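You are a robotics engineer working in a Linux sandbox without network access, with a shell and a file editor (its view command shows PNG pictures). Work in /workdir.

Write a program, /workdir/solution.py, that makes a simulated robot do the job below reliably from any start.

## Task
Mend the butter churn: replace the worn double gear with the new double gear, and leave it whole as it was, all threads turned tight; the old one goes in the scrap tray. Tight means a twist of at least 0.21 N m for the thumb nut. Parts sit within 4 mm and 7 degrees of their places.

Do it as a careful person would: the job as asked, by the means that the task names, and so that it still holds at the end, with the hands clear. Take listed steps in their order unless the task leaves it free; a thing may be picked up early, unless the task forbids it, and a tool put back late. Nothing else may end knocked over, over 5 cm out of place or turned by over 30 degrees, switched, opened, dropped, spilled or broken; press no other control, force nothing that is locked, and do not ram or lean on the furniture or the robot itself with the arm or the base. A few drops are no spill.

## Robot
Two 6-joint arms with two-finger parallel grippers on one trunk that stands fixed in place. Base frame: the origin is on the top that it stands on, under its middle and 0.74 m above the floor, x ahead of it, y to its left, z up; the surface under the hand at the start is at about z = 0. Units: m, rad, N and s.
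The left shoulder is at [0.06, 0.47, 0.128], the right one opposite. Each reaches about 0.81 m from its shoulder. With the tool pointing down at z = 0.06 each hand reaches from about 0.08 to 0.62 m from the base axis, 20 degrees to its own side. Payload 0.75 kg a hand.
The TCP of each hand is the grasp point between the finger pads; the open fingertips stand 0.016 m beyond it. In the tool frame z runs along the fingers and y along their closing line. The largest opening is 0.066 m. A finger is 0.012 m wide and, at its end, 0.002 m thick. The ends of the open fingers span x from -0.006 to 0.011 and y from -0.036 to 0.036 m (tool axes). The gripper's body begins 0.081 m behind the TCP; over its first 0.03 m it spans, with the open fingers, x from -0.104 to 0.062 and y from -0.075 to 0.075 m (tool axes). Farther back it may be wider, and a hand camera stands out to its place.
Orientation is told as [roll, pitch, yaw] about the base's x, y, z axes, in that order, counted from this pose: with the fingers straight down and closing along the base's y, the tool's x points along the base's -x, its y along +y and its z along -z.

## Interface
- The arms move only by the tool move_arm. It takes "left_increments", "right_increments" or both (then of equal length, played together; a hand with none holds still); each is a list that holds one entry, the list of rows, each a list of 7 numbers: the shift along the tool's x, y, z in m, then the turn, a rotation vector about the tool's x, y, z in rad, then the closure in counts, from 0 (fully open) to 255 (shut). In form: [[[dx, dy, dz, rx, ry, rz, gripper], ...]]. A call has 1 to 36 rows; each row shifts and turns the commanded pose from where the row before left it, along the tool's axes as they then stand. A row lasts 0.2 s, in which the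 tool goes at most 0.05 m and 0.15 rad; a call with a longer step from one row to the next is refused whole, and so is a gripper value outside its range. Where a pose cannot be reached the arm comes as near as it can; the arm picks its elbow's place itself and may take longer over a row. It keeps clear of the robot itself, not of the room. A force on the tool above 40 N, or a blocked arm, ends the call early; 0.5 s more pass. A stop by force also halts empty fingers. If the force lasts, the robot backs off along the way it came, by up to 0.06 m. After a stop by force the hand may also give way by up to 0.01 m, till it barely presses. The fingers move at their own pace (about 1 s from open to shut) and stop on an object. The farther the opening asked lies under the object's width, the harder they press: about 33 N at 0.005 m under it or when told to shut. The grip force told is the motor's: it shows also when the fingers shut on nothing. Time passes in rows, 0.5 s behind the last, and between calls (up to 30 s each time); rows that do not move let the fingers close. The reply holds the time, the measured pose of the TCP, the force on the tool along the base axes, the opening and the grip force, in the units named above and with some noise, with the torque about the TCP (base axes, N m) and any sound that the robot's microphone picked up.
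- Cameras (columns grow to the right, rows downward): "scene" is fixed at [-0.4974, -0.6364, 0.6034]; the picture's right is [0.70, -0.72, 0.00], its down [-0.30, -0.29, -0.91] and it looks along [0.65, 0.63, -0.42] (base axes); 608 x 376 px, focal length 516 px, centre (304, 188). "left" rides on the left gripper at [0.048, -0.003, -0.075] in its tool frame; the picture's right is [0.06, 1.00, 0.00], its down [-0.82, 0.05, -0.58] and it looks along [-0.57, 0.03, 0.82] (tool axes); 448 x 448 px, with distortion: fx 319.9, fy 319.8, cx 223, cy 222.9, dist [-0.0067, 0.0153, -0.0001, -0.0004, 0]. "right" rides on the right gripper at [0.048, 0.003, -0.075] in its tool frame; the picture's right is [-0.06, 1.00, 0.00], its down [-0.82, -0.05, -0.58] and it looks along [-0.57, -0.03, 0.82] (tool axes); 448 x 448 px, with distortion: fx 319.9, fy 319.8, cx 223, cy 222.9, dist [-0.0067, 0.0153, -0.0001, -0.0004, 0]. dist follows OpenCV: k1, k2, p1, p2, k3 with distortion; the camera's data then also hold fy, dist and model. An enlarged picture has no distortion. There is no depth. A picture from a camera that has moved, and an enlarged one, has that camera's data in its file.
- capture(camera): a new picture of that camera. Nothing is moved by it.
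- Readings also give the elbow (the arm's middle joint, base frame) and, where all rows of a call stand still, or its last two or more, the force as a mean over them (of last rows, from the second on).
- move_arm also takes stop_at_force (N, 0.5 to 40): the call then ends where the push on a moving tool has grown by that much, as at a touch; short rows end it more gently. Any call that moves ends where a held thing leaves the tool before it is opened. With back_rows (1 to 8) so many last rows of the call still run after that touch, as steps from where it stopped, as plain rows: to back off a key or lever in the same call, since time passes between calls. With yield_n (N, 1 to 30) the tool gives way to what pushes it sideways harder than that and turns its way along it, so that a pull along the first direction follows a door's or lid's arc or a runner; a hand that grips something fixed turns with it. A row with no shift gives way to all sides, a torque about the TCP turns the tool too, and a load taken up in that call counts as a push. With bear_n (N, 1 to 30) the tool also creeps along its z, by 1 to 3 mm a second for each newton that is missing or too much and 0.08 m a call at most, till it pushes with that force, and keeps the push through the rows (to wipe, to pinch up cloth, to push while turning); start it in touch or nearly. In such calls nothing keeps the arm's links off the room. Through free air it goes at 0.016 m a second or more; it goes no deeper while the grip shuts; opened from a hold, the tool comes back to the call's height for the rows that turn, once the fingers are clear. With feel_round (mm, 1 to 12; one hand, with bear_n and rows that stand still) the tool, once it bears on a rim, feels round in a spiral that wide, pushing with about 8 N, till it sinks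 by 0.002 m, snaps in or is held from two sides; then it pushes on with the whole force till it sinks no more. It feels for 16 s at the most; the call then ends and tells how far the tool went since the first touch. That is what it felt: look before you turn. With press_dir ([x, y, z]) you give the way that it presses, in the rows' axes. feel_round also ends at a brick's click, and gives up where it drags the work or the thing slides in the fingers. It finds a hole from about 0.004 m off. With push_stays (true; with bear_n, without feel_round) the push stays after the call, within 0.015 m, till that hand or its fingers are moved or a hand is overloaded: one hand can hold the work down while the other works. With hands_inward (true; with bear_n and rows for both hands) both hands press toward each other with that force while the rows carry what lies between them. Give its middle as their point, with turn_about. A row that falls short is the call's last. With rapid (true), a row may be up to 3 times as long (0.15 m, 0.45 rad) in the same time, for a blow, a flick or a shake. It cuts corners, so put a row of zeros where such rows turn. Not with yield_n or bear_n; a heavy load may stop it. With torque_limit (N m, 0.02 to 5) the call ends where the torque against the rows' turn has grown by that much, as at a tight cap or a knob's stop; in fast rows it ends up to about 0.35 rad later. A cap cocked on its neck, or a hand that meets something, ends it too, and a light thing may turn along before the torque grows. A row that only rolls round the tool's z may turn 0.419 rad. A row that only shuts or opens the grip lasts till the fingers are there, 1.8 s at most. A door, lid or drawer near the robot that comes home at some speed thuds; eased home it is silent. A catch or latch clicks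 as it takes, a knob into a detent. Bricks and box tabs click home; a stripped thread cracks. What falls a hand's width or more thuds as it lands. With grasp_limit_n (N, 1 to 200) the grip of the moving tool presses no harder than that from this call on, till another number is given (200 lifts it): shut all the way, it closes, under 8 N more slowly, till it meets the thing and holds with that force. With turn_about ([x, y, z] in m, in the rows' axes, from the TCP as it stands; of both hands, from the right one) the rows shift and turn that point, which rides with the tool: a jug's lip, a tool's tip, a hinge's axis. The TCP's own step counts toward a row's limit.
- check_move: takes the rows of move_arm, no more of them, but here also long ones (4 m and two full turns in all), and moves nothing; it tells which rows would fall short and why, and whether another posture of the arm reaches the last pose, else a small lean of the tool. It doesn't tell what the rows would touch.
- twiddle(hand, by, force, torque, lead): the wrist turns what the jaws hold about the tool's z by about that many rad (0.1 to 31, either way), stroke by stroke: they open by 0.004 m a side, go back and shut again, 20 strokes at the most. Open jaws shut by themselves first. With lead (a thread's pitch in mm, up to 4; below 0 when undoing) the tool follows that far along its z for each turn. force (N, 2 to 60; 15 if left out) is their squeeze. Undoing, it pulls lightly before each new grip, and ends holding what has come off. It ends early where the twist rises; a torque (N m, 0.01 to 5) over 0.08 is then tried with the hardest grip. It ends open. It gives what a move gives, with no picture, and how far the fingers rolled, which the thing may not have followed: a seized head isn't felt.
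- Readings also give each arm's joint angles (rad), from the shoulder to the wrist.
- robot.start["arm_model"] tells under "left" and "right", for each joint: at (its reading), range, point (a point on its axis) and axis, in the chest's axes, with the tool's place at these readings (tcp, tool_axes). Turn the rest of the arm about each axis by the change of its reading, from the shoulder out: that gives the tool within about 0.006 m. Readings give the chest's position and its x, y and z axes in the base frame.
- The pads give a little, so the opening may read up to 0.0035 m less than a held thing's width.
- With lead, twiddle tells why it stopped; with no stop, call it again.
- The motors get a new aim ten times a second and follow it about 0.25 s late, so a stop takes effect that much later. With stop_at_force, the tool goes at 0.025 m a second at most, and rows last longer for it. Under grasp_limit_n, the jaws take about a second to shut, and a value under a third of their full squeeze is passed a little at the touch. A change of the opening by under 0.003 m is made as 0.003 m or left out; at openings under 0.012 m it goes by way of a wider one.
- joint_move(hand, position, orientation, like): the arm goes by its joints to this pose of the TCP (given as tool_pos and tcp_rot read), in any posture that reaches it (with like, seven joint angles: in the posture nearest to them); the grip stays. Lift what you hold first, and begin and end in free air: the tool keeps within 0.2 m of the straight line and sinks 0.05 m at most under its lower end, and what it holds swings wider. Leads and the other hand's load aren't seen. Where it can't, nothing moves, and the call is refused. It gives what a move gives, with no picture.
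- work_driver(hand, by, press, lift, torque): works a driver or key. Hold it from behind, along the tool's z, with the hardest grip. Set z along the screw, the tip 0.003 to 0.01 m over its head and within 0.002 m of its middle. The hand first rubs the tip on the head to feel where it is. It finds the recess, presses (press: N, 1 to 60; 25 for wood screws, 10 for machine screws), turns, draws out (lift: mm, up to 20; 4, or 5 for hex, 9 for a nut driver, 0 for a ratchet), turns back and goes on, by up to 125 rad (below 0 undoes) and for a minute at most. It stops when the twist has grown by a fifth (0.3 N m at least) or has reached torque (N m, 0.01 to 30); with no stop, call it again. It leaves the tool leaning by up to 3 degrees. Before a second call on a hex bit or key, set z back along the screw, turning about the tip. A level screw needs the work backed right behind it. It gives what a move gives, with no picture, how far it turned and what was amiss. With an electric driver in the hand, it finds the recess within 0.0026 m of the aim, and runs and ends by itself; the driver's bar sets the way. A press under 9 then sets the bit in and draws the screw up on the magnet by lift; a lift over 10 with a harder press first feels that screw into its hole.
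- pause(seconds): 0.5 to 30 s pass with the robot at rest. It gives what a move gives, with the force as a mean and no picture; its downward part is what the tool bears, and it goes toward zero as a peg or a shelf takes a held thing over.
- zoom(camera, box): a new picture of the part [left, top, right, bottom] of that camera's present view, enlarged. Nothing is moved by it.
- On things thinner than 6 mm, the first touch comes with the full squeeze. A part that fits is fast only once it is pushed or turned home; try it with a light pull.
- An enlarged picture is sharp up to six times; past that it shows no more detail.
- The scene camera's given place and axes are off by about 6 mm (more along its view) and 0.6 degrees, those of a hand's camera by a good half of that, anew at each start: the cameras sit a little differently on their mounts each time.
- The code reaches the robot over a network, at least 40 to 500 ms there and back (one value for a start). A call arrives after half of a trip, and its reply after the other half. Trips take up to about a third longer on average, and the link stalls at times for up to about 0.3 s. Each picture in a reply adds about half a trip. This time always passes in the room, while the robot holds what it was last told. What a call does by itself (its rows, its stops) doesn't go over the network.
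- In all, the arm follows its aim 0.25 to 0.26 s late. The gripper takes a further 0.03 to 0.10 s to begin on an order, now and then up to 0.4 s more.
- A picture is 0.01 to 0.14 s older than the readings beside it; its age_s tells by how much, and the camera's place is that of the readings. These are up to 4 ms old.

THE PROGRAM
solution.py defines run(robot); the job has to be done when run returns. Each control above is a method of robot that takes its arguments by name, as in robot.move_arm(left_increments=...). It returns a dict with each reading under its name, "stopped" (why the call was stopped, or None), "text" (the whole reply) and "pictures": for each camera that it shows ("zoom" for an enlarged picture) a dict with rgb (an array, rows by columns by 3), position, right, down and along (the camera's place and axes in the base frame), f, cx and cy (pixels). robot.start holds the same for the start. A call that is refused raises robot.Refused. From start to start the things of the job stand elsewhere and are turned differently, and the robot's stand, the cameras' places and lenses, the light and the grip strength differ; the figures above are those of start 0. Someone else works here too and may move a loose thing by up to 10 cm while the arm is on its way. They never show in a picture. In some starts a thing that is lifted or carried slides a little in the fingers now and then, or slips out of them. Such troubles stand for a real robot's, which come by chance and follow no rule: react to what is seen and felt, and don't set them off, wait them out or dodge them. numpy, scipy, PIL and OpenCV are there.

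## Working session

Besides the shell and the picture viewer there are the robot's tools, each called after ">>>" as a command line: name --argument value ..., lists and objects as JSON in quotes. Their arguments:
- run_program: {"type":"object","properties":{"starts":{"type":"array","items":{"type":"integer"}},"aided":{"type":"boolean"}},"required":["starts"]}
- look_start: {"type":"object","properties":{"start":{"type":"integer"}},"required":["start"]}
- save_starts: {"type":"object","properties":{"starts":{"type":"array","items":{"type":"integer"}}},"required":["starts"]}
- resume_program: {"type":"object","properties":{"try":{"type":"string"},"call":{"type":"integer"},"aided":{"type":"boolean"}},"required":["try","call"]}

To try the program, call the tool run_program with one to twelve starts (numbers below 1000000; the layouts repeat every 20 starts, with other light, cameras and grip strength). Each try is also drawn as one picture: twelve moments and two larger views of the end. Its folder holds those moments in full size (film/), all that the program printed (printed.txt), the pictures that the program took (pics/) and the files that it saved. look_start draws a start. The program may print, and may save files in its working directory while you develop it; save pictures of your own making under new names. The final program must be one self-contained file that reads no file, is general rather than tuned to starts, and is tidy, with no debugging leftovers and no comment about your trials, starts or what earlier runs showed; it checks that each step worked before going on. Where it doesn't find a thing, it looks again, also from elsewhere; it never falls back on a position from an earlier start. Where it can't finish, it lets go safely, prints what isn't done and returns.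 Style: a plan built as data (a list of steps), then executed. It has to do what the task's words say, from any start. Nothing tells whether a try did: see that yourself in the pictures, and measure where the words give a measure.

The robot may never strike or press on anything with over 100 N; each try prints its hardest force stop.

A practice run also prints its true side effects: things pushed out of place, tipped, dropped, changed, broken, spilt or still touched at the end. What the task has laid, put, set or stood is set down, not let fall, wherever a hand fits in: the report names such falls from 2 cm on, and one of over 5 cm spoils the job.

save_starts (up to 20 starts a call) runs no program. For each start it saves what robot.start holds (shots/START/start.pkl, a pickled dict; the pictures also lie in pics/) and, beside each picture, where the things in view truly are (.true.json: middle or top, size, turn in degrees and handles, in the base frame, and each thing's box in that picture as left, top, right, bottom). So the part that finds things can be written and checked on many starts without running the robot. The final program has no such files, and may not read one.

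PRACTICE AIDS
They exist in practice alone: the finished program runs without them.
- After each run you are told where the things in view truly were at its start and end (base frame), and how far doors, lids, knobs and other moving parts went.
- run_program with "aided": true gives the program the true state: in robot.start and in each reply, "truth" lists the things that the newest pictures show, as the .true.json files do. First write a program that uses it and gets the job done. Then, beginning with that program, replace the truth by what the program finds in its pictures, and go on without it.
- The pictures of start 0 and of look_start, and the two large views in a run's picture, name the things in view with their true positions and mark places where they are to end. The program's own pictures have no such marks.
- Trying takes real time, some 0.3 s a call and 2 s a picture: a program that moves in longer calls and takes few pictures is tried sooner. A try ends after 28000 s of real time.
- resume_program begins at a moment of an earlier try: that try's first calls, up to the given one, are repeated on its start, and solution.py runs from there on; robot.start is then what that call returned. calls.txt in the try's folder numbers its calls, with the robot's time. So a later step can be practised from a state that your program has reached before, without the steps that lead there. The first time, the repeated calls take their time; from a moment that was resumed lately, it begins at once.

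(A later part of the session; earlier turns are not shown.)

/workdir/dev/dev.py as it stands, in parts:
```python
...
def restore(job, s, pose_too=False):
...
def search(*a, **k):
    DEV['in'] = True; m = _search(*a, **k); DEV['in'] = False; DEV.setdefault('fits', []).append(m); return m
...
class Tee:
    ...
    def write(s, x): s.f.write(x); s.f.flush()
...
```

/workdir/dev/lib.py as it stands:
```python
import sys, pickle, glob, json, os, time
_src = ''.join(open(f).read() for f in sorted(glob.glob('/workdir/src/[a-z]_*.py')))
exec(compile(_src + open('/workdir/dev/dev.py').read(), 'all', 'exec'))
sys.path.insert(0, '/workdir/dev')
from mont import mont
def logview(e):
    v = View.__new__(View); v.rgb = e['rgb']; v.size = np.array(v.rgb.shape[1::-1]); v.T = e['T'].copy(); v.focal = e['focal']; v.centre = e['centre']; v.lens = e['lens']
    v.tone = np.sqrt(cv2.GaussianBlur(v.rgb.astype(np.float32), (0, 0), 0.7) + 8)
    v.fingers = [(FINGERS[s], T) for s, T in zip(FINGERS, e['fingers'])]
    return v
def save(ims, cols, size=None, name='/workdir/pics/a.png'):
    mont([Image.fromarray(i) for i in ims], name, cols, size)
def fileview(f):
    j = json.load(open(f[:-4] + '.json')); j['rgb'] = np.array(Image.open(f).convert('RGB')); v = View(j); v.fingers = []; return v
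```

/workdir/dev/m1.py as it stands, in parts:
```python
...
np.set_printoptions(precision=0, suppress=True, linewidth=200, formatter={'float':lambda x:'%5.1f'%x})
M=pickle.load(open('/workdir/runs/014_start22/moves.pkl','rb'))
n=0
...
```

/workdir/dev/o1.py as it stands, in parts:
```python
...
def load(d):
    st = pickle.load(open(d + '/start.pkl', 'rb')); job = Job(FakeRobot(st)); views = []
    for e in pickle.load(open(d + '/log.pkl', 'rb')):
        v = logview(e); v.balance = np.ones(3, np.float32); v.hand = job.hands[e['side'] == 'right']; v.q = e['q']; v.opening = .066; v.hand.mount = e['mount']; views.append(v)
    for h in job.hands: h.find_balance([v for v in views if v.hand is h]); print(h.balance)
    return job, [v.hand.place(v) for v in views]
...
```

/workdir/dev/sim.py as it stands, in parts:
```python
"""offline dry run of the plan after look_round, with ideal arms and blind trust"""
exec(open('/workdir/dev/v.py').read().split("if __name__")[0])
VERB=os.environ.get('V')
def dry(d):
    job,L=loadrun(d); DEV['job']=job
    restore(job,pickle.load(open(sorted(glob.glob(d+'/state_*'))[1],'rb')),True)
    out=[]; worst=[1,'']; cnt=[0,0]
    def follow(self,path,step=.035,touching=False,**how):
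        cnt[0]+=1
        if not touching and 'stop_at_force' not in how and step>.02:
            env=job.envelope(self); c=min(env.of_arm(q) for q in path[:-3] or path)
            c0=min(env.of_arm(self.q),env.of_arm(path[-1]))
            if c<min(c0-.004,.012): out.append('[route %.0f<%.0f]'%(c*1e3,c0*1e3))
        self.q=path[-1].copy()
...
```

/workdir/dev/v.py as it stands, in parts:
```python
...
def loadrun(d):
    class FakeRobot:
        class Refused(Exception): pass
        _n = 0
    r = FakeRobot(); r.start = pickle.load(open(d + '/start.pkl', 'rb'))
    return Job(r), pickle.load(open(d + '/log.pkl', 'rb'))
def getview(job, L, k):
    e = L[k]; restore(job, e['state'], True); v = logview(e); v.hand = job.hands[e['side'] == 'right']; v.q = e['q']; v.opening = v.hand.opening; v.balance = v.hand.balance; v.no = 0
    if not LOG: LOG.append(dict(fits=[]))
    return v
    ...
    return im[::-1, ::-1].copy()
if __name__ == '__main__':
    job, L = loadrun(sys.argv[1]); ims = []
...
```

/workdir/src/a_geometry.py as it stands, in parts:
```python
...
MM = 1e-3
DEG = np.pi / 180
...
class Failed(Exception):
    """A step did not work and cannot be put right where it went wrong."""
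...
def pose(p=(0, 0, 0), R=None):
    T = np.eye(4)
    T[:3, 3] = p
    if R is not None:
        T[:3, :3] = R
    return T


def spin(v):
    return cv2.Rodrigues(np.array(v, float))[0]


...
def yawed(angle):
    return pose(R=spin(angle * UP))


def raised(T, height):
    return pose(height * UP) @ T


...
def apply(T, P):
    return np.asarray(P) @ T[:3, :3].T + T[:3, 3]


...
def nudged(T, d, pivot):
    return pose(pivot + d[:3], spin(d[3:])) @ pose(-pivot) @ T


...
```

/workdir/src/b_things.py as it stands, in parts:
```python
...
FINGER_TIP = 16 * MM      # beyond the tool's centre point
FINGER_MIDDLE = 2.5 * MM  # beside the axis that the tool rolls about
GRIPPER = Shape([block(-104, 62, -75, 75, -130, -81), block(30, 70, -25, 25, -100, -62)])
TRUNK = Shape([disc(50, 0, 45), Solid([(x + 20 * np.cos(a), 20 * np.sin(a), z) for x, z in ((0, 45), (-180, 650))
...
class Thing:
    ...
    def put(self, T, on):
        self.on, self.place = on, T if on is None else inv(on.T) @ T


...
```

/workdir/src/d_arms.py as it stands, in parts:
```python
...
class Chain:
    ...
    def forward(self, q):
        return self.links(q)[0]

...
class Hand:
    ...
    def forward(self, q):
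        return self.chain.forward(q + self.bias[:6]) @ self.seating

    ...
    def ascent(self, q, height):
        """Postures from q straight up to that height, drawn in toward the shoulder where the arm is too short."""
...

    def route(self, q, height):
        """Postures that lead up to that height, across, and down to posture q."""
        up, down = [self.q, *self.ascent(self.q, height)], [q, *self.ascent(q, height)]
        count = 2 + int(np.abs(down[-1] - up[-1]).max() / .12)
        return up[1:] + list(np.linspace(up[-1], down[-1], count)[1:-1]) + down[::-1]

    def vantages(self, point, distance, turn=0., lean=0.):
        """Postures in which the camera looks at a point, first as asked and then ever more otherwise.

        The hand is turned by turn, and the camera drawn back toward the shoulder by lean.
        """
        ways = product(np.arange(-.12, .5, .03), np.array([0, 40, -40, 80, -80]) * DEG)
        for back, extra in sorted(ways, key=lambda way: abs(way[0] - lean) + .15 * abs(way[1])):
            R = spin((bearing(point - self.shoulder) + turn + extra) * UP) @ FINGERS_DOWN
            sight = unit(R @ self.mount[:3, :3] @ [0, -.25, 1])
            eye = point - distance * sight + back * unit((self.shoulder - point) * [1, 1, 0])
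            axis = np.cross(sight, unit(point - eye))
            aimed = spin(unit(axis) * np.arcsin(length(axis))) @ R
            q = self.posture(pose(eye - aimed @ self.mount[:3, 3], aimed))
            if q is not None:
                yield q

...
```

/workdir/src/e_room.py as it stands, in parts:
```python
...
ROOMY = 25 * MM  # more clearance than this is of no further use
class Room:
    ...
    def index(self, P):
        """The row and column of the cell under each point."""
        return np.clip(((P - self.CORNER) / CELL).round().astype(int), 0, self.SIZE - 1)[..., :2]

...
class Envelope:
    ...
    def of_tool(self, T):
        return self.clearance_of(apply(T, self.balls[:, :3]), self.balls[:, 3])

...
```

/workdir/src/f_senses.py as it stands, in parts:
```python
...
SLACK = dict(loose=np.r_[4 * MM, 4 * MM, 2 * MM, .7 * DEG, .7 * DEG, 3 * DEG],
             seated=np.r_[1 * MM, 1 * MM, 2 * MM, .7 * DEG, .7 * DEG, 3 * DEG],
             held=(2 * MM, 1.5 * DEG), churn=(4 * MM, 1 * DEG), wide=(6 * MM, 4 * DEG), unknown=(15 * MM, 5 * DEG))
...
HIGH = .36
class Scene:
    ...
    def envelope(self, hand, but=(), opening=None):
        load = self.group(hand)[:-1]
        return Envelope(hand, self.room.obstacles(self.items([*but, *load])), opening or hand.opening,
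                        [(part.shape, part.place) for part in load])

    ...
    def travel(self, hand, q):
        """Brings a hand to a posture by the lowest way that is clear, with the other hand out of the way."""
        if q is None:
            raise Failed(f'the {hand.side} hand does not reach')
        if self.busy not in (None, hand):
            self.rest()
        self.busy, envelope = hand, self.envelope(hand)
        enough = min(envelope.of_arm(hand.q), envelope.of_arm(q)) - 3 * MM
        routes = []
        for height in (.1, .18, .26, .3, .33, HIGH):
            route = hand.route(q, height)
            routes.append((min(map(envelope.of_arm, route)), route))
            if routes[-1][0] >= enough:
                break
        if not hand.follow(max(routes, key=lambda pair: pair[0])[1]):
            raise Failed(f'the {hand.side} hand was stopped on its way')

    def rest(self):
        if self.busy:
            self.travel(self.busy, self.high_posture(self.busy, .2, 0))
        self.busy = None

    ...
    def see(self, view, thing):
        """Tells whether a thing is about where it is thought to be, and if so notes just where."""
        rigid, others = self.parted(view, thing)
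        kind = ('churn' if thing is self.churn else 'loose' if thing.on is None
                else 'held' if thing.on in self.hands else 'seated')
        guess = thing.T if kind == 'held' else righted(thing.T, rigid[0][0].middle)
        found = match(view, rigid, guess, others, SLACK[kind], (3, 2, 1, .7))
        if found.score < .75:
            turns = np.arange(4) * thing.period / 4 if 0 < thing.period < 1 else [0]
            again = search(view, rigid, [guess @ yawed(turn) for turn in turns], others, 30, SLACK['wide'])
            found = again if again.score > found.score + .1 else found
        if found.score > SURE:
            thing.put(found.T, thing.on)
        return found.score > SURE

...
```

```bash
cd /workdir; sed -n '/== unscrew first/,$p' runs/021_start41/out.txt | cut -c1-260 | sed 's/  */ /g' | awk 'NR<16 || NR>50' | head -70
```

```text
== unscrew first nut from call 93
 r #95 t204 travel<reach_for<unscrew p [223.91 -80.6 222.07] r0.11 miss [-0.23 0.21 -1.49 -0.4 0.13 -0.39] F [-1.2 -3.3 -1.7] Mz -0.01 w42.9 
 see[31] churn True 0.87/327 change [-0.05 -0.56 -0.93 0.06 -0.24 0.05] tilt 0.1 z -1.2
 see[31] first nut True 0.77/116 change [ 0.17 0.42 -0.89 0.11 -0.27 0.46] place [-0.44 -0.07 -0.89 0.17 0.23 0.46]
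 r #97 t206 go<reach_for<unscrew p [226.33 -80.2 210.71] r0.09 miss [ 2.47 0.81 -3.26 -0.53 0.14 0.06] F [1. 3.9 1.1] Mz 0.00 w42.9 
 r #98 t207 go<reach_for<unscrew p [222.49 -79.57 197.85] r0.10 miss [-1.37 1.43 -0.62 -0.01 0. 0.01] F [1.3 3.7 1.8] Mz 0.00 w42.9 
 r #99 t208 go<settle<reach_for p [223.72 -81.49 197.86] r0.09 miss [-0.13 -0.48 -0.61 -0.02 0. 0.01] F [2.2 4.2 0.8] Mz 0.01 w42.9 
 r #100 t209 grip<regrip<unscrew p [223.62 -81.69 197.86] r0.09 miss F [0.6 2.3 1.4] Mz -0.01 w42.9 
 r #101 t212 regrip<unscrew p [223.62 -81.24 198.97] r2.84 miss F [1.5 2.9 1.1] Mz 0.00 w42.9 
 see[32] churn True 0.74/899 0.73/892 change [-0.79 -1.15 0.65 0.08 0.14 -0.04] tilt 0.2 z -0.6
 see[32] first nut True 0.76/136 change [-0.13 0.3 0.62 0.27 0.14 0.08] place [-0.63 -0.34 -0.27 -0.09 0.4 0.54]
 r #103 t214 go<settle<regrip p [223.76 -83.47 201.72] r2.83 miss [ 1.27 0.44 2.01 0.64 -0.1 -0.11] F [1.6 4.7 1.7] Mz 0.01 w42.9 
 r #104 t215 go<settle<regrip p [223.37 -85.75 201.4 ] r2.84 miss [ 0.87 -1.84 1.67 -0.18 -0.24 -0.23] F [0.9 0.9 0.8] Mz 0.00 w42.9 
 r #105 t216 go<settle<regrip p [220.64 -83.06 200.16] r2.84 miss [-1.87 0.85 0.44 0.16 0.24 0.06] F [ 0.2 -0.5 0.4] Mz 0.01 w42.9 
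 r #106 t217 go<settle<regrip p [223.15 -83.66 199.99] r2.83 miss [ 0.64 0.26 0.26 0.11 -0.16 0.18] F [0.1 0.4 1. ] Mz 0.01 w42.9 
 r #138 t275 turn<unscrew p [223.12 -82.67 203.93] r-2.84 miss F [1.7 4.1 0.3] Mz -0.05 w28.1 
 r #139 t276 grip<regrip<unscrew p [223.33 -82.97 204.04] r-2.84 miss F [1.9 2.7 0.6] Mz 0.00 w43.3 
 r #140 t280 regrip<unscrew p [222.37 -84.27 203.91] r2.84 miss F [1.4 3.4 1.1] Mz 0.00 w43.3 
 see[37] churn True 0.82/1041 change [ 0.27 -0.04 0.22 -0.17 0.1 -0.05] tilt 0.2 z -0.1
 see[37] first nut True 0.82/150 change [-0.04 -0.12 -0.02 0.23 -0.33 -0.5 ] place [-0.02 -0.23 5.56 0.01 0.7 -0.63]
 r #142 t282 go<settle<regrip p [222.97 -84.86 204.55] r2.85 miss [ 0.23 -0.99 -1.18 -0.22 0.23 -0.17] F [0.7 2.4 0.1] Mz -0.01 w43.3 
 r #143 t283 go<settle<regrip p [222.15 -83.45 207.11] r2.85 miss [-0.6 0.43 1.37 0.27 -0.05 0.07] F [-0.9 -0.7 -2. ] Mz 0.02 w43.3 
 r #144 t284 go<settle<regrip p [222.86 -84.74 207.02] r2.85 miss [ 0.11 -0.86 1.28 -0.05 -0.31 0.07] F [0. 0.2 0.3] Mz 0.01 w43.3 
 r #145 t285 go<settle<regrip p [221.85 -84.15 207.1 ] r2.85 miss [-0.9 -0.27 1.36 0.1 -0.03 0.01] F [-1.1 -2.2 -1.3] Mz 0.00 w43.3 
 r #146 t287 grip<regrip<unscrew p [222.77 -83.97 206.98] r2.84 miss F [-1.7 -5.1 0.1] Mz -0.02 w28.5 
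 r #147 t290 turn<unscrew p [222.43 -83.46 207.64] r-2.84 miss F [-3. -7.5 1.2] Mz -0.02 w28.5 
 r #148 t291 grip<regrip<unscrew p [222.92 -82.96 208.05] r-2.85 miss F [-1.1 -2. -1.1] Mz 0.02 w42.1 
 r #149 t295 regrip<unscrew p [222.95 -81.47 208.48] r2.84 miss F [0.3 0.8 0.3] Mz 0.00 w42.1 
 see[38] churn True 0.84/1029 change [-0.13 0.04 -0.1 -0.01 0.02 -0.1 ] tilt 0.2 z -0.2
 see[38] first nut True 0.86/149 change [ 0.01 -0.12 -0.08 -0.18 -0.27 -0.26] place [ 0.07 -0.16 6.61 0.34 0.7 -0.88]
 r #151 t297 go<settle<regrip p [223.64 -82.64 207.21] r2.85 miss [ 0.98 1.3 0.54 0.26 -0.06 -0.11] F [1.4 3.1 0.5] Mz 0.01 w42.1 
 r #152 t298 go<settle<regrip p [223.15 -84.04 205.38] r2.84 miss [ 0.49 -0.1 -1.29 -0.07 0.09 -0.11] F [1.2 2.3 1. ] Mz 0.04 w42.1 
 r #153 t299 grip<regrip<unscrew p [222.75 -84.04 205.28] r2.84 miss F [2.7 5.5 0.7] Mz 0.01 w28.5 
 r #154 t303 turn<unscrew p [222.39 -82.82 206.72] r-2.84 miss F [1.3 3.4 3.7] Mz -0.01 w28.5 
 r #155 t304 grip<close_on<unscrew p [222.29 -82.92 206.72] r-2.85 miss F [2.1 3.4 1.6] Mz -0.06 w28.5 
 r #156 t305 go<unscrew p [222.29 -83.41 219.73] r-2.84 miss [ 0. -0.49 0.01 -0.07 -0.09 -0.1 ] F [-1.3 -1.7 -2.7] Mz 0.00 w28.5 
 r #157 t309 travel<bring<park p [ 132.14 -119.44 215.27] r-1.80 miss [102.18 110.23 153.11 0. -0.25 81.99] F [ 0. 0.2 -0.5] Mz 0.01 w0.0 heard: thud | stopped in row 10 (right hand): the held thing left the tool; the commanded pose is now the meas
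unscrew: the right hand was stopped on its way
 r #158 t314 travel<bring<park p [ 29.45 -229.89 61.14] r-0.05 miss [-0.51 -0.21 -1.02 0.33 0.14 0.37] F [-0.8 0.3 1.2] Mz 0.02 w0.0 
unscrew: the first nut slipped out of the fingers
 r #159 t316 travel<look_at<views_round p [ 26.61 -280.74 237.68] r0.00 miss [-1.97 -2.86 2.15 -0.05 -0.07 -0.13] F [ 0.2 0.4 -1.7] Mz 0.02 w0.0 
 r #162 t333 travel<look_at<find p [ 21.24 -580.93 133.9 ] r2.59 miss [-1.06 2.56 -4.29 1.48 -0.8 0.04] F [-0.7 0.3 0.8] Mz -0.02 w0.0 
 recognise[40] first nut [ 162.15 -264.93 0. ] 0.00/27 [ 94.38 -398.12 0.59] yaw -0.1 tilt 0.3
 r #165 t346 travel<look_at<find p [ 186.18 -334.41 88.76] r-0.03 miss [ 0.77 3.99 3.73 1.92 -0.26 -0.75] F [ 0.2 -0.1 0.9] Mz -0.02 w0.0 
 recognise[41] first nut [ 198.42 -370.52 0. ] 0.00/28 [ 222.07 -367.22 1.17] yaw 0.1 tilt 0.6
 r #168 t361 travel<look_at<find p [ 10.74 -557.49 139.92] r2.61 miss [-4.11 2.75 0.04 1.89 0.55 0.4 ] F [ 0. -0.4 0.5] Mz 0.02 w0.0 
 recognise[42] first nut [ 225.06 -246.61 0. ] 0.00/26 [ 152.46 -350.05 2. ] yaw -0.0 tilt 0.3
 r #172 t381 travel<look_at<views_round p [ 98.71 -230.82 244.73] r-1.92 miss [-1.51 -2.68 5.34 1.26 0.29 0.62] F [0.3 1.5 2.3] Mz 0.00 w0.0 
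unscrew: the right hand does not reach
 done False real 417 cpu 6
Not done: unscrew first nut; unscrew second nut; lay_aside bridge; lay_aside crank gear; scrap worn gear; fit new gear; fit crank gear; fit bridge; screw_on second nut; screw_on first nut; fit collar; fit crank; fit cap; rest
```

```bash
cd /workdir; sed -n 150,160p runs/021_start41/calls.txt | cut -c1-250; ls runs/021_start41/film runs/021_start41/pics | head -30; sed -n '/== lay_aside bridge/,$p' runs/021_start43/out.txt | cut -c1-250 | sed 's/  */ /g' | head -42; grep -n 'see.*churn' runs/021_start43/out.txt | cut -c1-120 | sed 's/  */ /g' | awk '{print $2,$4,$5,$6,$7,$8,$9,$10,$11,$12,$13}' | tr '\n' ';'
```

```text
150 296.8 s move_arm
151 297.9 s move_arm
152 299.1 s move_arm
153 302.7 s move_arm
154 303.7 s move_arm
155 305.4 s move_arm
156 308.6 s move_arm
157 313.7 s move_arm
158 316.1 s move_arm
159 316.4 s capture
160 325.1 s move_arm
runs/021_start41/film:
00_0s.png
01_19s.png
02_51s.png
03_77s.png
04_98s.png
05_120s.png
06_154s.png
07_186s.png
08_227s.png
09_268s.png
10_333s.png
11_382s.png

runs/021_start41/pics:
000_left.json
000_left.png
000_right.json
000_right.png
000_scene.json
000_scene.png
002_left.json
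002_left.png
004_left.json
004_left.png
007_left.json
007_left.png
009_left.json
009_left.png
011_left.json
== lay_aside bridge from call 207
 r #208 t373 travel<reach_for<take p [ 123.18 -236.58 213.47] r-1.31 miss [ 0.77 -0.32 3.98 0.83 -0.23 0.01] F [ 0.2 -0.3 1.3] Mz 0.01 w48.9 
 see[51] churn True 0.87/1018 change [-0.58 0.21 -0.3 -0.04 0.01 -0.32] tilt 0.3 z 0.2
 see[51] bridge True 0.94/260 change [ 0.21 -0.09 0.67 -0.05 -0.34 -0.06] place [ 0.23 0.01 0.67 0.11 -0.32 -0.06]
 r #210 t374 go<reach_for<take p [ 121.77 -236.49 201.52] r-1.29 miss [-0.04 -0.43 -0.32 -0.13 -0.2 -0.1 ] F [ 0.1 -0.2 1.1] Mz -0.02 w48.9 
 r #211 t376 go<reach_for<take p [ 121.81 -236.43 185.37] r-1.30 miss [ 0. -0.37 0.53 0.14 0.11 0.59] F [ 1.7 -0.1 1.7] Mz 0.01 w48.9 
 r #212 t377 grip<close_on<take p [ 121.91 -236.14 184.56] r-1.30 miss F [-0.7 -1.7 6.9] Mz 0.02 w35.4 
 r #213 t380 go<take<lay_aside p [ 121.79 -235.41 239.16] r-1.29 miss [-0.12 0.74 -1.4 -0.15 0.06 -0.38] F [ 0.7 0.2 -2.9] Mz 0.01 w35.4 
 r #215 t394 travel<bring<park p [ 239.47 -390.52 83.03] r2.14 miss [-0.17 1.84 1.32 0.59 0.49 -0.34] F [-0.1 -0.2 0.2] Mz 0.00 w35.4 
 see[52] bridge True 0.84/303 change [-0.63 -0.31 -1. 0.03 0.94 0.25] tilt 1.6 z 40.3
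 r #217 t396 go<touch_down<park p [ 238.88 -391.2 51.81] r2.16 miss [-0.68 0.81 0.1 0.01 0.16 0.31] F [ 0.4 -0.3 0.8] Mz -0.03 w35.4 
 r #218 t398 go<touch_down<park p [ 239.39 -392.31 42.2 ] r2.17 miss [-0.17 -0.3 8.49 0.03 -0.06 -0.3 ] F [-0.7 -0.2 -0.4] Mz -0.04 w35.4 stopped in row 7 (right hand): the force on the tool changed by as much as was asked; the commanded pose
 r #219 t399 grip<let_go<park p [ 239.3 -392.31 42.2 ] r2.18 miss F [ 1.5 1. -0.1] Mz 0.03 w49.2 
 r #220 t400 go<let_go<park p [ 237.94 -392.79 66.66] r2.17 miss [-1.36 -0.48 -0.54 -0.33 0.45 0.32] F [ 0.8 -0.5 -2.1] Mz 0.00 w49.2 
 see[53] bridge True 0.84/261 change [0.43 0.72 0.62 0.68 0.04 0.06] tilt 0.7 z 0.1
 done True real 48 cpu 1
== lay_aside crank gear from call 221
 r #223 t412 travel<reach_for<take p [ 123.07 -234.08 240.96] r-0.25 miss [-0.85 0.55 -1.24 -0.29 0.05 0.03] F [0.3 2. 1.7] Mz -0.03 w31.2 
 see[54] churn True 0.84/962 change [ 0.51 0.21 -0.06 -0.13 0.26 0.12] tilt 0.2 z 0.1
 see[54] crank gear True 0.87/420 change [-0. -0.27 1.04 0.04 -0.05 -0.07] place [ 0.12 -0.24 1.04 0.06 -0.03 -0.07]
 r #225 t414 go<reach_for<take p [ 125.28 -234.86 235.13] r-0.27 miss [ 0.71 -0.24 -0.04 0.06 0.02 0.04] F [0.6 2.6 0.3] Mz 0.00 w31.2 
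 r #226 t417 go<reach_for<take p [ 125.01 -234.66 190.05] r-0.26 miss [ 0.44 -0.04 0.87 -0.04 -0.13 0. ] F [ 0.4 -0.5 1. ] Mz 0.00 w31.2 
 r #227 t418 grip<close_on<take p [ 125.01 -234.86 189.05] r-0.26 miss F [-0.2 -0.3 6.7] Mz -0.02 w17.1 
 r #228 t420 go<take<lay_aside p [ 124.25 -234.83 203.66] r-0.25 miss [-0.75 0.03 -2.39 -0.39 -0.01 -0.23] F [-0.2 -0.4 -1.9] Mz -0.04 w17.1 
 r #229 t423 travel<bring<park p [100.8 -79.04 74.88] r0.06 miss [ 0.65 -1.26 1.01 0.05 -0.01 0.1 ] F [-0.1 0.8 -0.3] Mz 0.02 w17.1 
 see[55] crank gear False 0.43/263 0.40/249 change [ 0. 0. 0. -0. 0. -0.] tilt 0.1 z 41.0
 r #231 t425 go<touch_down<park p [ 99.34 -77.61 42.07] r0.07 miss [-0.81 0.17 -0.81 0.01 -0.31 0.16] F [ 0.2 -0.6 0.4] Mz 0.02 w17.1 
 r #232 t426 go<touch_down<park p [ 99.47 -78.13 41.75] r0.07 miss [-0.68 -0.35 16.88 -0.26 -0.15 0.16] F [ 0. -1.7 -0.6] Mz 0.01 w17.1 stopped in row 3 (right hand): the force on the tool changed by as much as was asked; the commanded pose now
 r #233 t428 go<touch_down<park p [101.42 -79.44 66.87] r0.07 miss [ 1.27 -1.67 -7. -1.24 -0.07 0.04] F [-0.3 0.2 -2.6] Mz 0.00 w17.1 
lay_aside: the crank gear found no level place on the table
 r #234 t430 travel<bring<park p [161.61 -37.91 80.58] r0.07 miss [ 1.18 -0.09 6.72 1.03 0.03 -0.36] F [-0.2 0.8 0.3] Mz 0.02 w17.1 
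 see[56] crank gear False 0.39/240 0.43/270 change [ 0. 0. 0. 0. 0. -0.] tilt 1.0 z 46.7
 r #236 t433 go<touch_down<park p [158.65 -36.99 43.25] r0.07 miss [-1.78 0.82 0.38 0.12 0.15 -0.15] F [0.8 0.6 0.9] Mz 0.04 w17.1 
 r #237 t434 go<touch_down<park p [158.74 -36.89 41.55] r0.06 miss [-1.69 0.92 16.68 0.09 0.11 0.25] F [ 0.5 0.3 -0.4] Mz -0.05 w17.1 stopped in row 4 (right hand): the force on the tool changed by as much as was asked; the commanded pose no
 r #238 t436 go<touch_down<park p [160.88 -40.42 67.29] r0.07 miss [ 0.45 -2.61 -6.58 -1.53 0.28 -0.17] F [ 0.8 0.2 -2.4] Mz 0.00 w17.1 
lay_aside: the crank gear found no level place on the table
 r #239 t438 travel<bring<park p [231.43 -57.79 80.29] r0.06 miss [ 0.65 0.12 6.43 0.97 -0.24 0. ] F [-0.3 0.3 -0.3] Mz -0.02 w17.1 
 see[57] crank gear False 0.39/238 0.40/254 change [ 0. 0. 0. -0. 0. 0.] tilt 1.0 z 46.4
 r #241 t441 go<touch_down<park p [228.31 -57.42 43.48] r0.08 miss [-2.47 0.49 0.61 -0.16 -0.11 -0.08] F [ 0.2 1.1 -0.5] Mz 0.02 w17.1 
 r #242 t442 go<touch_down<park p [228.4 -57.96 41.55] r0.07 miss [-2.39 -0.05 16.67 -0.15 0.21 0.16] F [-0.4 0.2 -0.8] Mz 0.03 w17.1 stopped in row 3 (right hand): the force on the tool changed by as much as was asked; the commanded pose now
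 r #243 t444 go<touch_down<park p [231.28 -60.94 66.07] r0.06 miss [ 0.49 -3.03 -7.81 -1.18 0.58 -0.13] F [-0.7 1.1 -3. ] Mz 0.00 w17.1 
lay_aside: the crank gear found no level place on the table
see[22] True 0.90/1202 change [-1.06 0.04 0.25 -0.25 0. -0.09] tilt;see[25] True 0.89/1180 change [ 0.11 -0.12 0.08 0.21 0.01 0.07];see[28] True 0.85/1200 change [-0.41 0.1 -0.36 -0.21 0.02 -0.01] tilt;see[31] True 0.81/686 change [ 0.11 -0.11 0.39 0.04 0.03 0.05];see[32] True 0.77/767 change [ 0.36 -0.53 -0.3 0.56 0. 0.34];see[33] True 0.82/822 change [-0.16 -0.09 0.34 -0.07 -0.05 -0.12] tilt;see[34] True 0.86/865 change [-1.33 -0.55 0.05 -0.02 -0.05 0.88] tilt;see[35] True 0.85/861 change [-1.42 -1.21 -0. 0.02 -0.03 1.07] tilt;see[36] True 0.85/859 change [ 0.32 0.19 -0.03 -0.06 0.06 0.03];see[37] True 0.85/846 change [-1.07 -1.13 0.19 -0.07 -0.07 0.8 ];see[38] True 0.86/874 change [-0.18 -0.48 -0.12 0.01 -0.01 0.36] tilt;see[41] True 0.82/946 change [-0.37 0.87 -0.35 -0.36 0.07 -0.07] tilt;see[42] True 0.79/671 change [-0.13 -0.79 0.28 0.36 -0.32 -0.02] tilt;see[43] True 0.82/740 change [-0.14 -0.48 -0.02 -0.17 0.15 0.37] tilt;see[44] True 0.84/743 change [ 0.22 -0.26 -0.05 0.03 -0.06 -0.49];see[45] True 0.85/795 change [-0.06 -0.05 0.1 -0.02 0.06 0.05] tilt;see[46] True 0.85/822 change [-0.28 -0.29 -0.26 -0.11 -0.04 0.15] tilt;see[47] True 0.85/809 change [ 0.38 -0.26 -0.05 0.08 -0.04 -0.4;see[48] True 0.85/834 change [-0.27 -0.1 0.38 -0.04 0. -0.01] tilt;see[51] True 0.87/1018 change [-0.58 0.21 -0.3 -0.04 0.01 -0.32] tilt;see[54] True 0.84/962 change [ 0.51 0.21 -0.06 -0.13 0.26 0.12];
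```

```bash
cd /workdir; python3 dev/v.py runs/021_start41 3 600 38 39 43
```

```text
(no output)
```

View /workdir/pics/a.png

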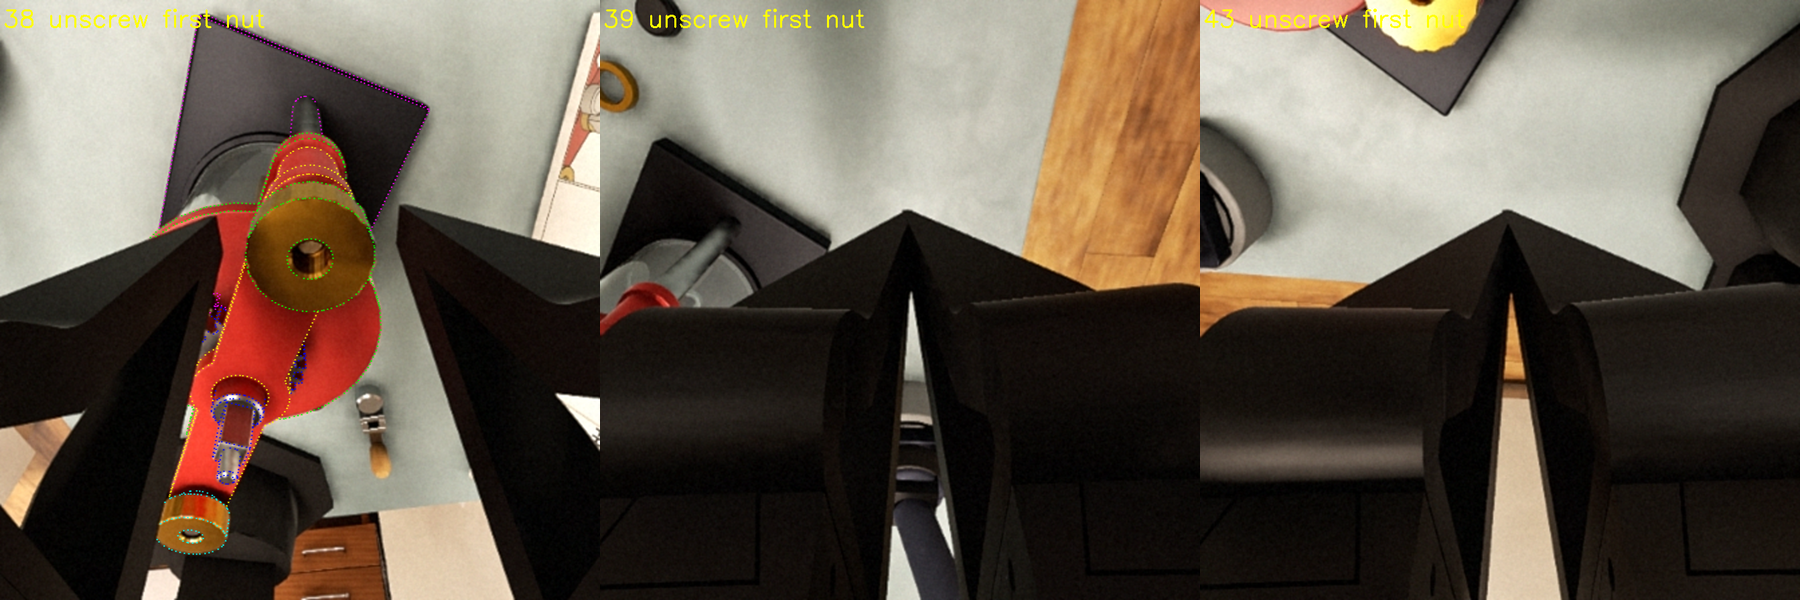

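```bash
cd /workdir; python3 dev/v.py runs/021_start43 3 600 54 55 57
```

```text
(no output)
```

View /workdir/pics/a.png

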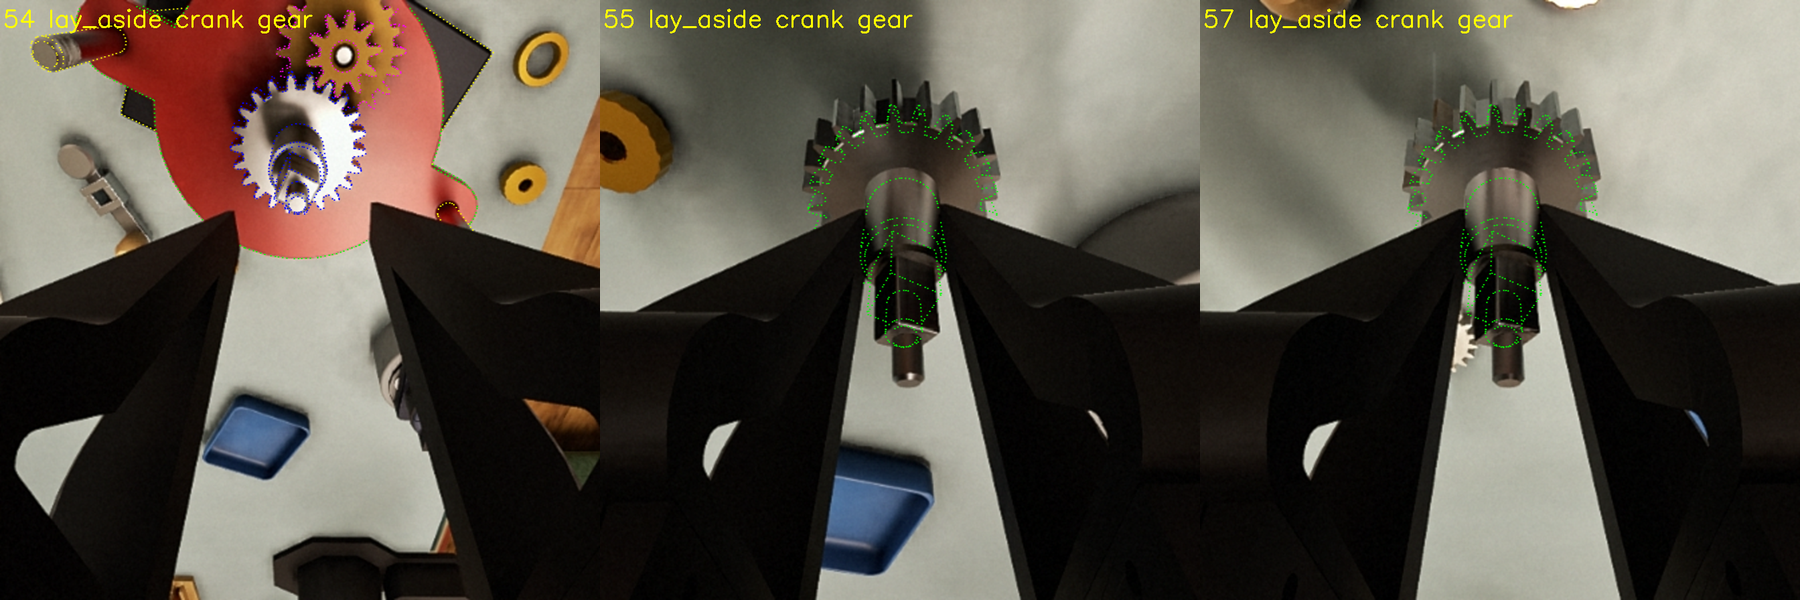

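```bash
cd /workdir; cat > dev/path.py <<'E'
exec(open('/workdir/dev/v.py').read().split("if __name__")[0])
def path(d,k,name,t):
    job,L=loadrun(d); restore(job,pickle.load(open(sorted(glob.glob(d+'/state_*'))[1],'rb')),True); getview(job,L,k)
    M=pickle.load(open(d+'/moves.pkl','rb')); m=[m for m in M if m['t']>t and m['who'].startswith('travel')][0]
    h=job.hands[m['side']=='right']; part=job.things[name]
    i=[id(x) for x in M].index(id(m)); h.q=M[i-2]['q']; 
    if 'nut' in name: part.place=raised(part.seat,.007)
    part.put(part.T,h); h.q=m['q0']; h.opening=part.width
    env=job.envelope(h); T=h.T.copy()
    for r in m['rows'][:14]:
        T=T@pose(r[:3],spin(r[3:6])); print(T[:3,3]*1e3,'%.1f'%(env.of_tool(T)*1e3),end=' | ')
    print()
path('runs/021_start43',54,'crank gear',421); path('runs/021_start41',38,'first nut',306)
E
python3 dev/path.py
```

```text
[ 122.9 -216.   193.6] 3.7 | [ 121.56 -199.59  185.87] 3.2 | [ 119.7  -183.38  177.19] 1.2 | [ 117.32 -167.45  167.57] 1.9 | [ 114.44 -151.87  157.03] 6.0 | [ 111.06 -136.7   145.57] 17.1 | [ 107.18 -122.    133.22] 11.0 | [ 102.83 -107.84  120.  ] 19.2 | [ 98.03 -94.28 105.92] 22.7 | [ 92.79 -81.38  91.03] 24.3 | [ 94.04 -86.44  62.6 ] 15.8 | [ 94.09 -86.48  61.48] 15.9 | [ 94.09 -86.48  61.48] 15.9 | 
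[208.67 -86.48 217.71] 6.3 | [197.81 -89.25 217.41] 13.2 | [187.2  -92.4  216.96] 17.5 | [176.77 -95.91 216.35] 19.4 | [166.55 -99.76 215.58] 23.2 | [ 156.54 -103.94  214.66] 21.8 | [ 146.76 -108.44  213.59] 25.0 | [ 137.21 -113.25  212.36] 25.0 | [ 127.91 -118.36  210.97] 25.0 | [ 118.87 -123.76  209.42] 25.0 | [ 110.1  -129.43  207.72] 25.0 | [ 101.61 -135.37  205.85] 25.0 | [  93.4  -141.55  203.83] 25.0 | [  85.48 -147.98  201.65] 25.0 | 
```

```bash
cd /workdir; python3 - <<'E'
p='src/d_arms.py'; s=open(p).read()
a=s.index("    def route("); b=s.index("    def vantages(")
s=s[:a]+'''    def route(self, q, height):
        """The postures that lead up to that height, those that lead across, and those down to posture q."""
        up, down = [self.q, *self.ascent(self.q, height)], [q, *self.ascent(q, height)]
        count = 2 + int((np.abs(down[-1] - up[-1]) / [.07, .07, .07, .2, .2, .24]).max())
        return up[1:-1], list(np.linspace(up[-1], down[-1], count)), down[-2::-1]

'''+s[b:]
open(p,'w').write(s)
p='src/f_senses.py'; s=open(p).read()
a=s.index("        enough = min(envelope"); b=s.index("    def rest(")
s=s[:a]+'''        routes = []
        for height in [*np.arange(max(hand.T[2, 3], hand.forward(q)[2, 3]), HIGH, .025), HIGH]:
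            up, across, down = hand.route(q, height)
            routes.append((min(map(envelope.of_arm, across)) - .01 * height, up + across + down))
            if routes[-1][0] > .75 * ROOMY:
                break
        if not hand.follow(max(routes, key=lambda pair: pair[0])[1]):
            raise Failed(f'the {hand.side} hand was stopped on its way')

'''+s[b:]
s=s.replace('''            again = search(view, rigid, [guess @ yawed(turn) for turn in turns], others, 30, SLACK['wide'])
''','''            guesses = [guess @ yawed(turn) for turn in turns]
            if kind == 'held':
                pads, line = apply(thing.on.T, PADS), thing.on.T[:3, 1]
                guesses += [nudged(guess, np.r_[0, 0, 0, line * swing * DEG], pads) for swing in range(-28, 29, 8)]
            again = search(view, rigid, guesses, others, 30, SLACK['wide'])
''')
open(p,'w').write(s)
p='src/b_things.py'; s=open(p).read()
s=s.replace('''GRIPPER = Shape''','''PADS = np.array([FINGER_MIDDLE, 0, FINGER_TIP - 5 * MM])
GRIPPER = Shape''')
open(p,'w').write(s)
E
python3 - <<'E'
exec(open('/workdir/dev/v.py').read().split("if __name__")[0])
job,L=loadrun('/workdir/runs/021_start43')
for k in (55,56):
    v=getview(job,L,k); t=time.time(); job.see(v,job.things['crank gear']); print(time.time()-t)
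E
OMP_NUM_THREADS=1 python3 dev/sim.py runs/020_start40 runs/020_start44| sed 's/first nut/n1/g; s/second nut/n2/g; s/crank gear/cg/g; s/runs.0.._start//'
cat > dev/p2.py <<'E'
RESUME='/workdir/runs/021_start43/state_0221.pkl'
PLAN=PLAN[PLAN.index(('lay_aside','crank gear')):]
E
sh dev/mk.sh p2; sed -n 218,223p runs/021_start43/calls.txt; head -3 runs/021_start43/calls.txt
```

```text
  see[0] crank gear True 0.43/263 0.85/563 change [ -0.9   -8.79   1.44 -23.58   1.79  -2.61] tilt 23.6 z 42.4
0.4628288745880127
  see[0] crank gear True 0.39/240 0.84/552 change [ -2.04  -8.65   1.43 -23.06   4.71  -2.59] tilt 22.5 z 48.1
0.45871567726135254
40 [304, 87] bridge | cap R25 | crank R25 | collar R25 | n1 roll 2.4 R17 | n2 roll 5.7 R25 | bridge R25 | cg R25 | worn gear R25 L24 | new gear R25 | cg R20 | bridge R16 | n2 R23 roll 5.7 | n1 R25 roll 2.4 | collar R25 | crank R25 | cap R25 | rest
44 [309, 88] bridge | cap R25 | crank R25 | collar R25 | n1 roll 2.3 R13 | n2 roll 5.7 R25 | bridge R25 | cg R25 | worn gear R25 L17 | new gear R25 | cg R19 | bridge R17 | n2 R10 [route 8<13] roll 5.7 | n1 R8 roll 2.3 | collar R19 | crank R24 | cap R24 | rest
218 398.7 s move_arm
219 400.3 s move_arm
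220 400.3 s capture
221 408.5 s move_arm
222 412.2 s move_arm
223 412.3 s capture
1 2.0 s move_arm
2 2.0 s capture
3 4.0 s move_arm
```

>>> resume_program --try "021_start43" --call 220 --aided true

```text
start 43: the program ran to its end; ended at 1054 s after 452 calls; force stops 0; side effects: none; picture: runs/022_start43/film.png
truly, at the start (base frame, m): churn frame middle [0.128, -0.23, 0.096], turned -29.0 degrees; churn jar middle [0.128, -0.23, 0.078], turned -29.0 degrees; gear plate middle [0.128, -0.23, 0.148], turned -29.0 degrees; new double gear middle [0.296, 0.005, 0.011], turned -115.0 degrees; crank gear middle [0.128, -0.23, 0.183], turned -29.0 degrees; gear bridge middle [0.128, -0.23, 0.16], turned -29.0 degrees; churn crank middle [0.13, -0.226, 0.208], turned -29.0 degrees; crank cap middle [0.128, -0.23, 0.211], turned -29.0 degrees; thumb nut middle [0.065, -0.196, 0.186], turned -29.0 degrees; thumb nut middle [0.191, -0.265, 0.186], turned -29.0 degrees; worn double gear middle [0.112, -0.259, 0.153], turned -29.0 degrees; churn scrap top [0.171, 0.128, 0.004], turned -117.0 degrees; window gable middle [0.32, 0.575, 0.073], turned 90.0 degrees; door gable middle [0.38, 0.575, 0.073], turned 90.0 degrees; leaflet middle [0.45, -0.275, 0.133], turned -99.0 degrees; gingerbread wall middle [0.44, 0.575, 0.045], turned 90.0 degrees
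truly, at the end (base frame, m): churn frame middle [0.119, -0.245, 0.096], turned -26.0 degrees; churn jar middle [0.119, -0.246, 0.078], turned -27.0 degrees; gear plate middle [0.119, -0.245, 0.148], turned -27.0 degrees; new double gear middle [0.104, -0.274, 0.153], turned -102.0 degrees; crank gear middle [0.119, -0.245, 0.183], turned -27.0 degrees; gear bridge middle [0.119, -0.245, 0.16], turned -27.0 degrees; churn crank middle [0.121, -0.24, 0.208], turned -26.0 degrees; crank cap middle [0.119, -0.245, 0.21], turned -27.0 degrees; thumb nut middle [0.054, -0.213, 0.185], turned 90.0 degrees; thumb nut middle [0.183, -0.277, 0.185], turned 92.0 degrees; worn double gear middle [0.172, 0.13, 0.015], turned -162.0 degrees; churn scrap top [0.171, 0.128, 0.004], turned -117.0 degrees; window gable middle [0.32, 0.575, 0.073], turned 90.0 degrees; door gable middle [0.38, 0.575, 0.073], turned 90.0 degrees; gingerbread wall middle [0.44, 0.575, 0.045], turned 90.0 degrees; leaflet middle [0.45, -0.275, 0.133], turned -99.0 degrees
```

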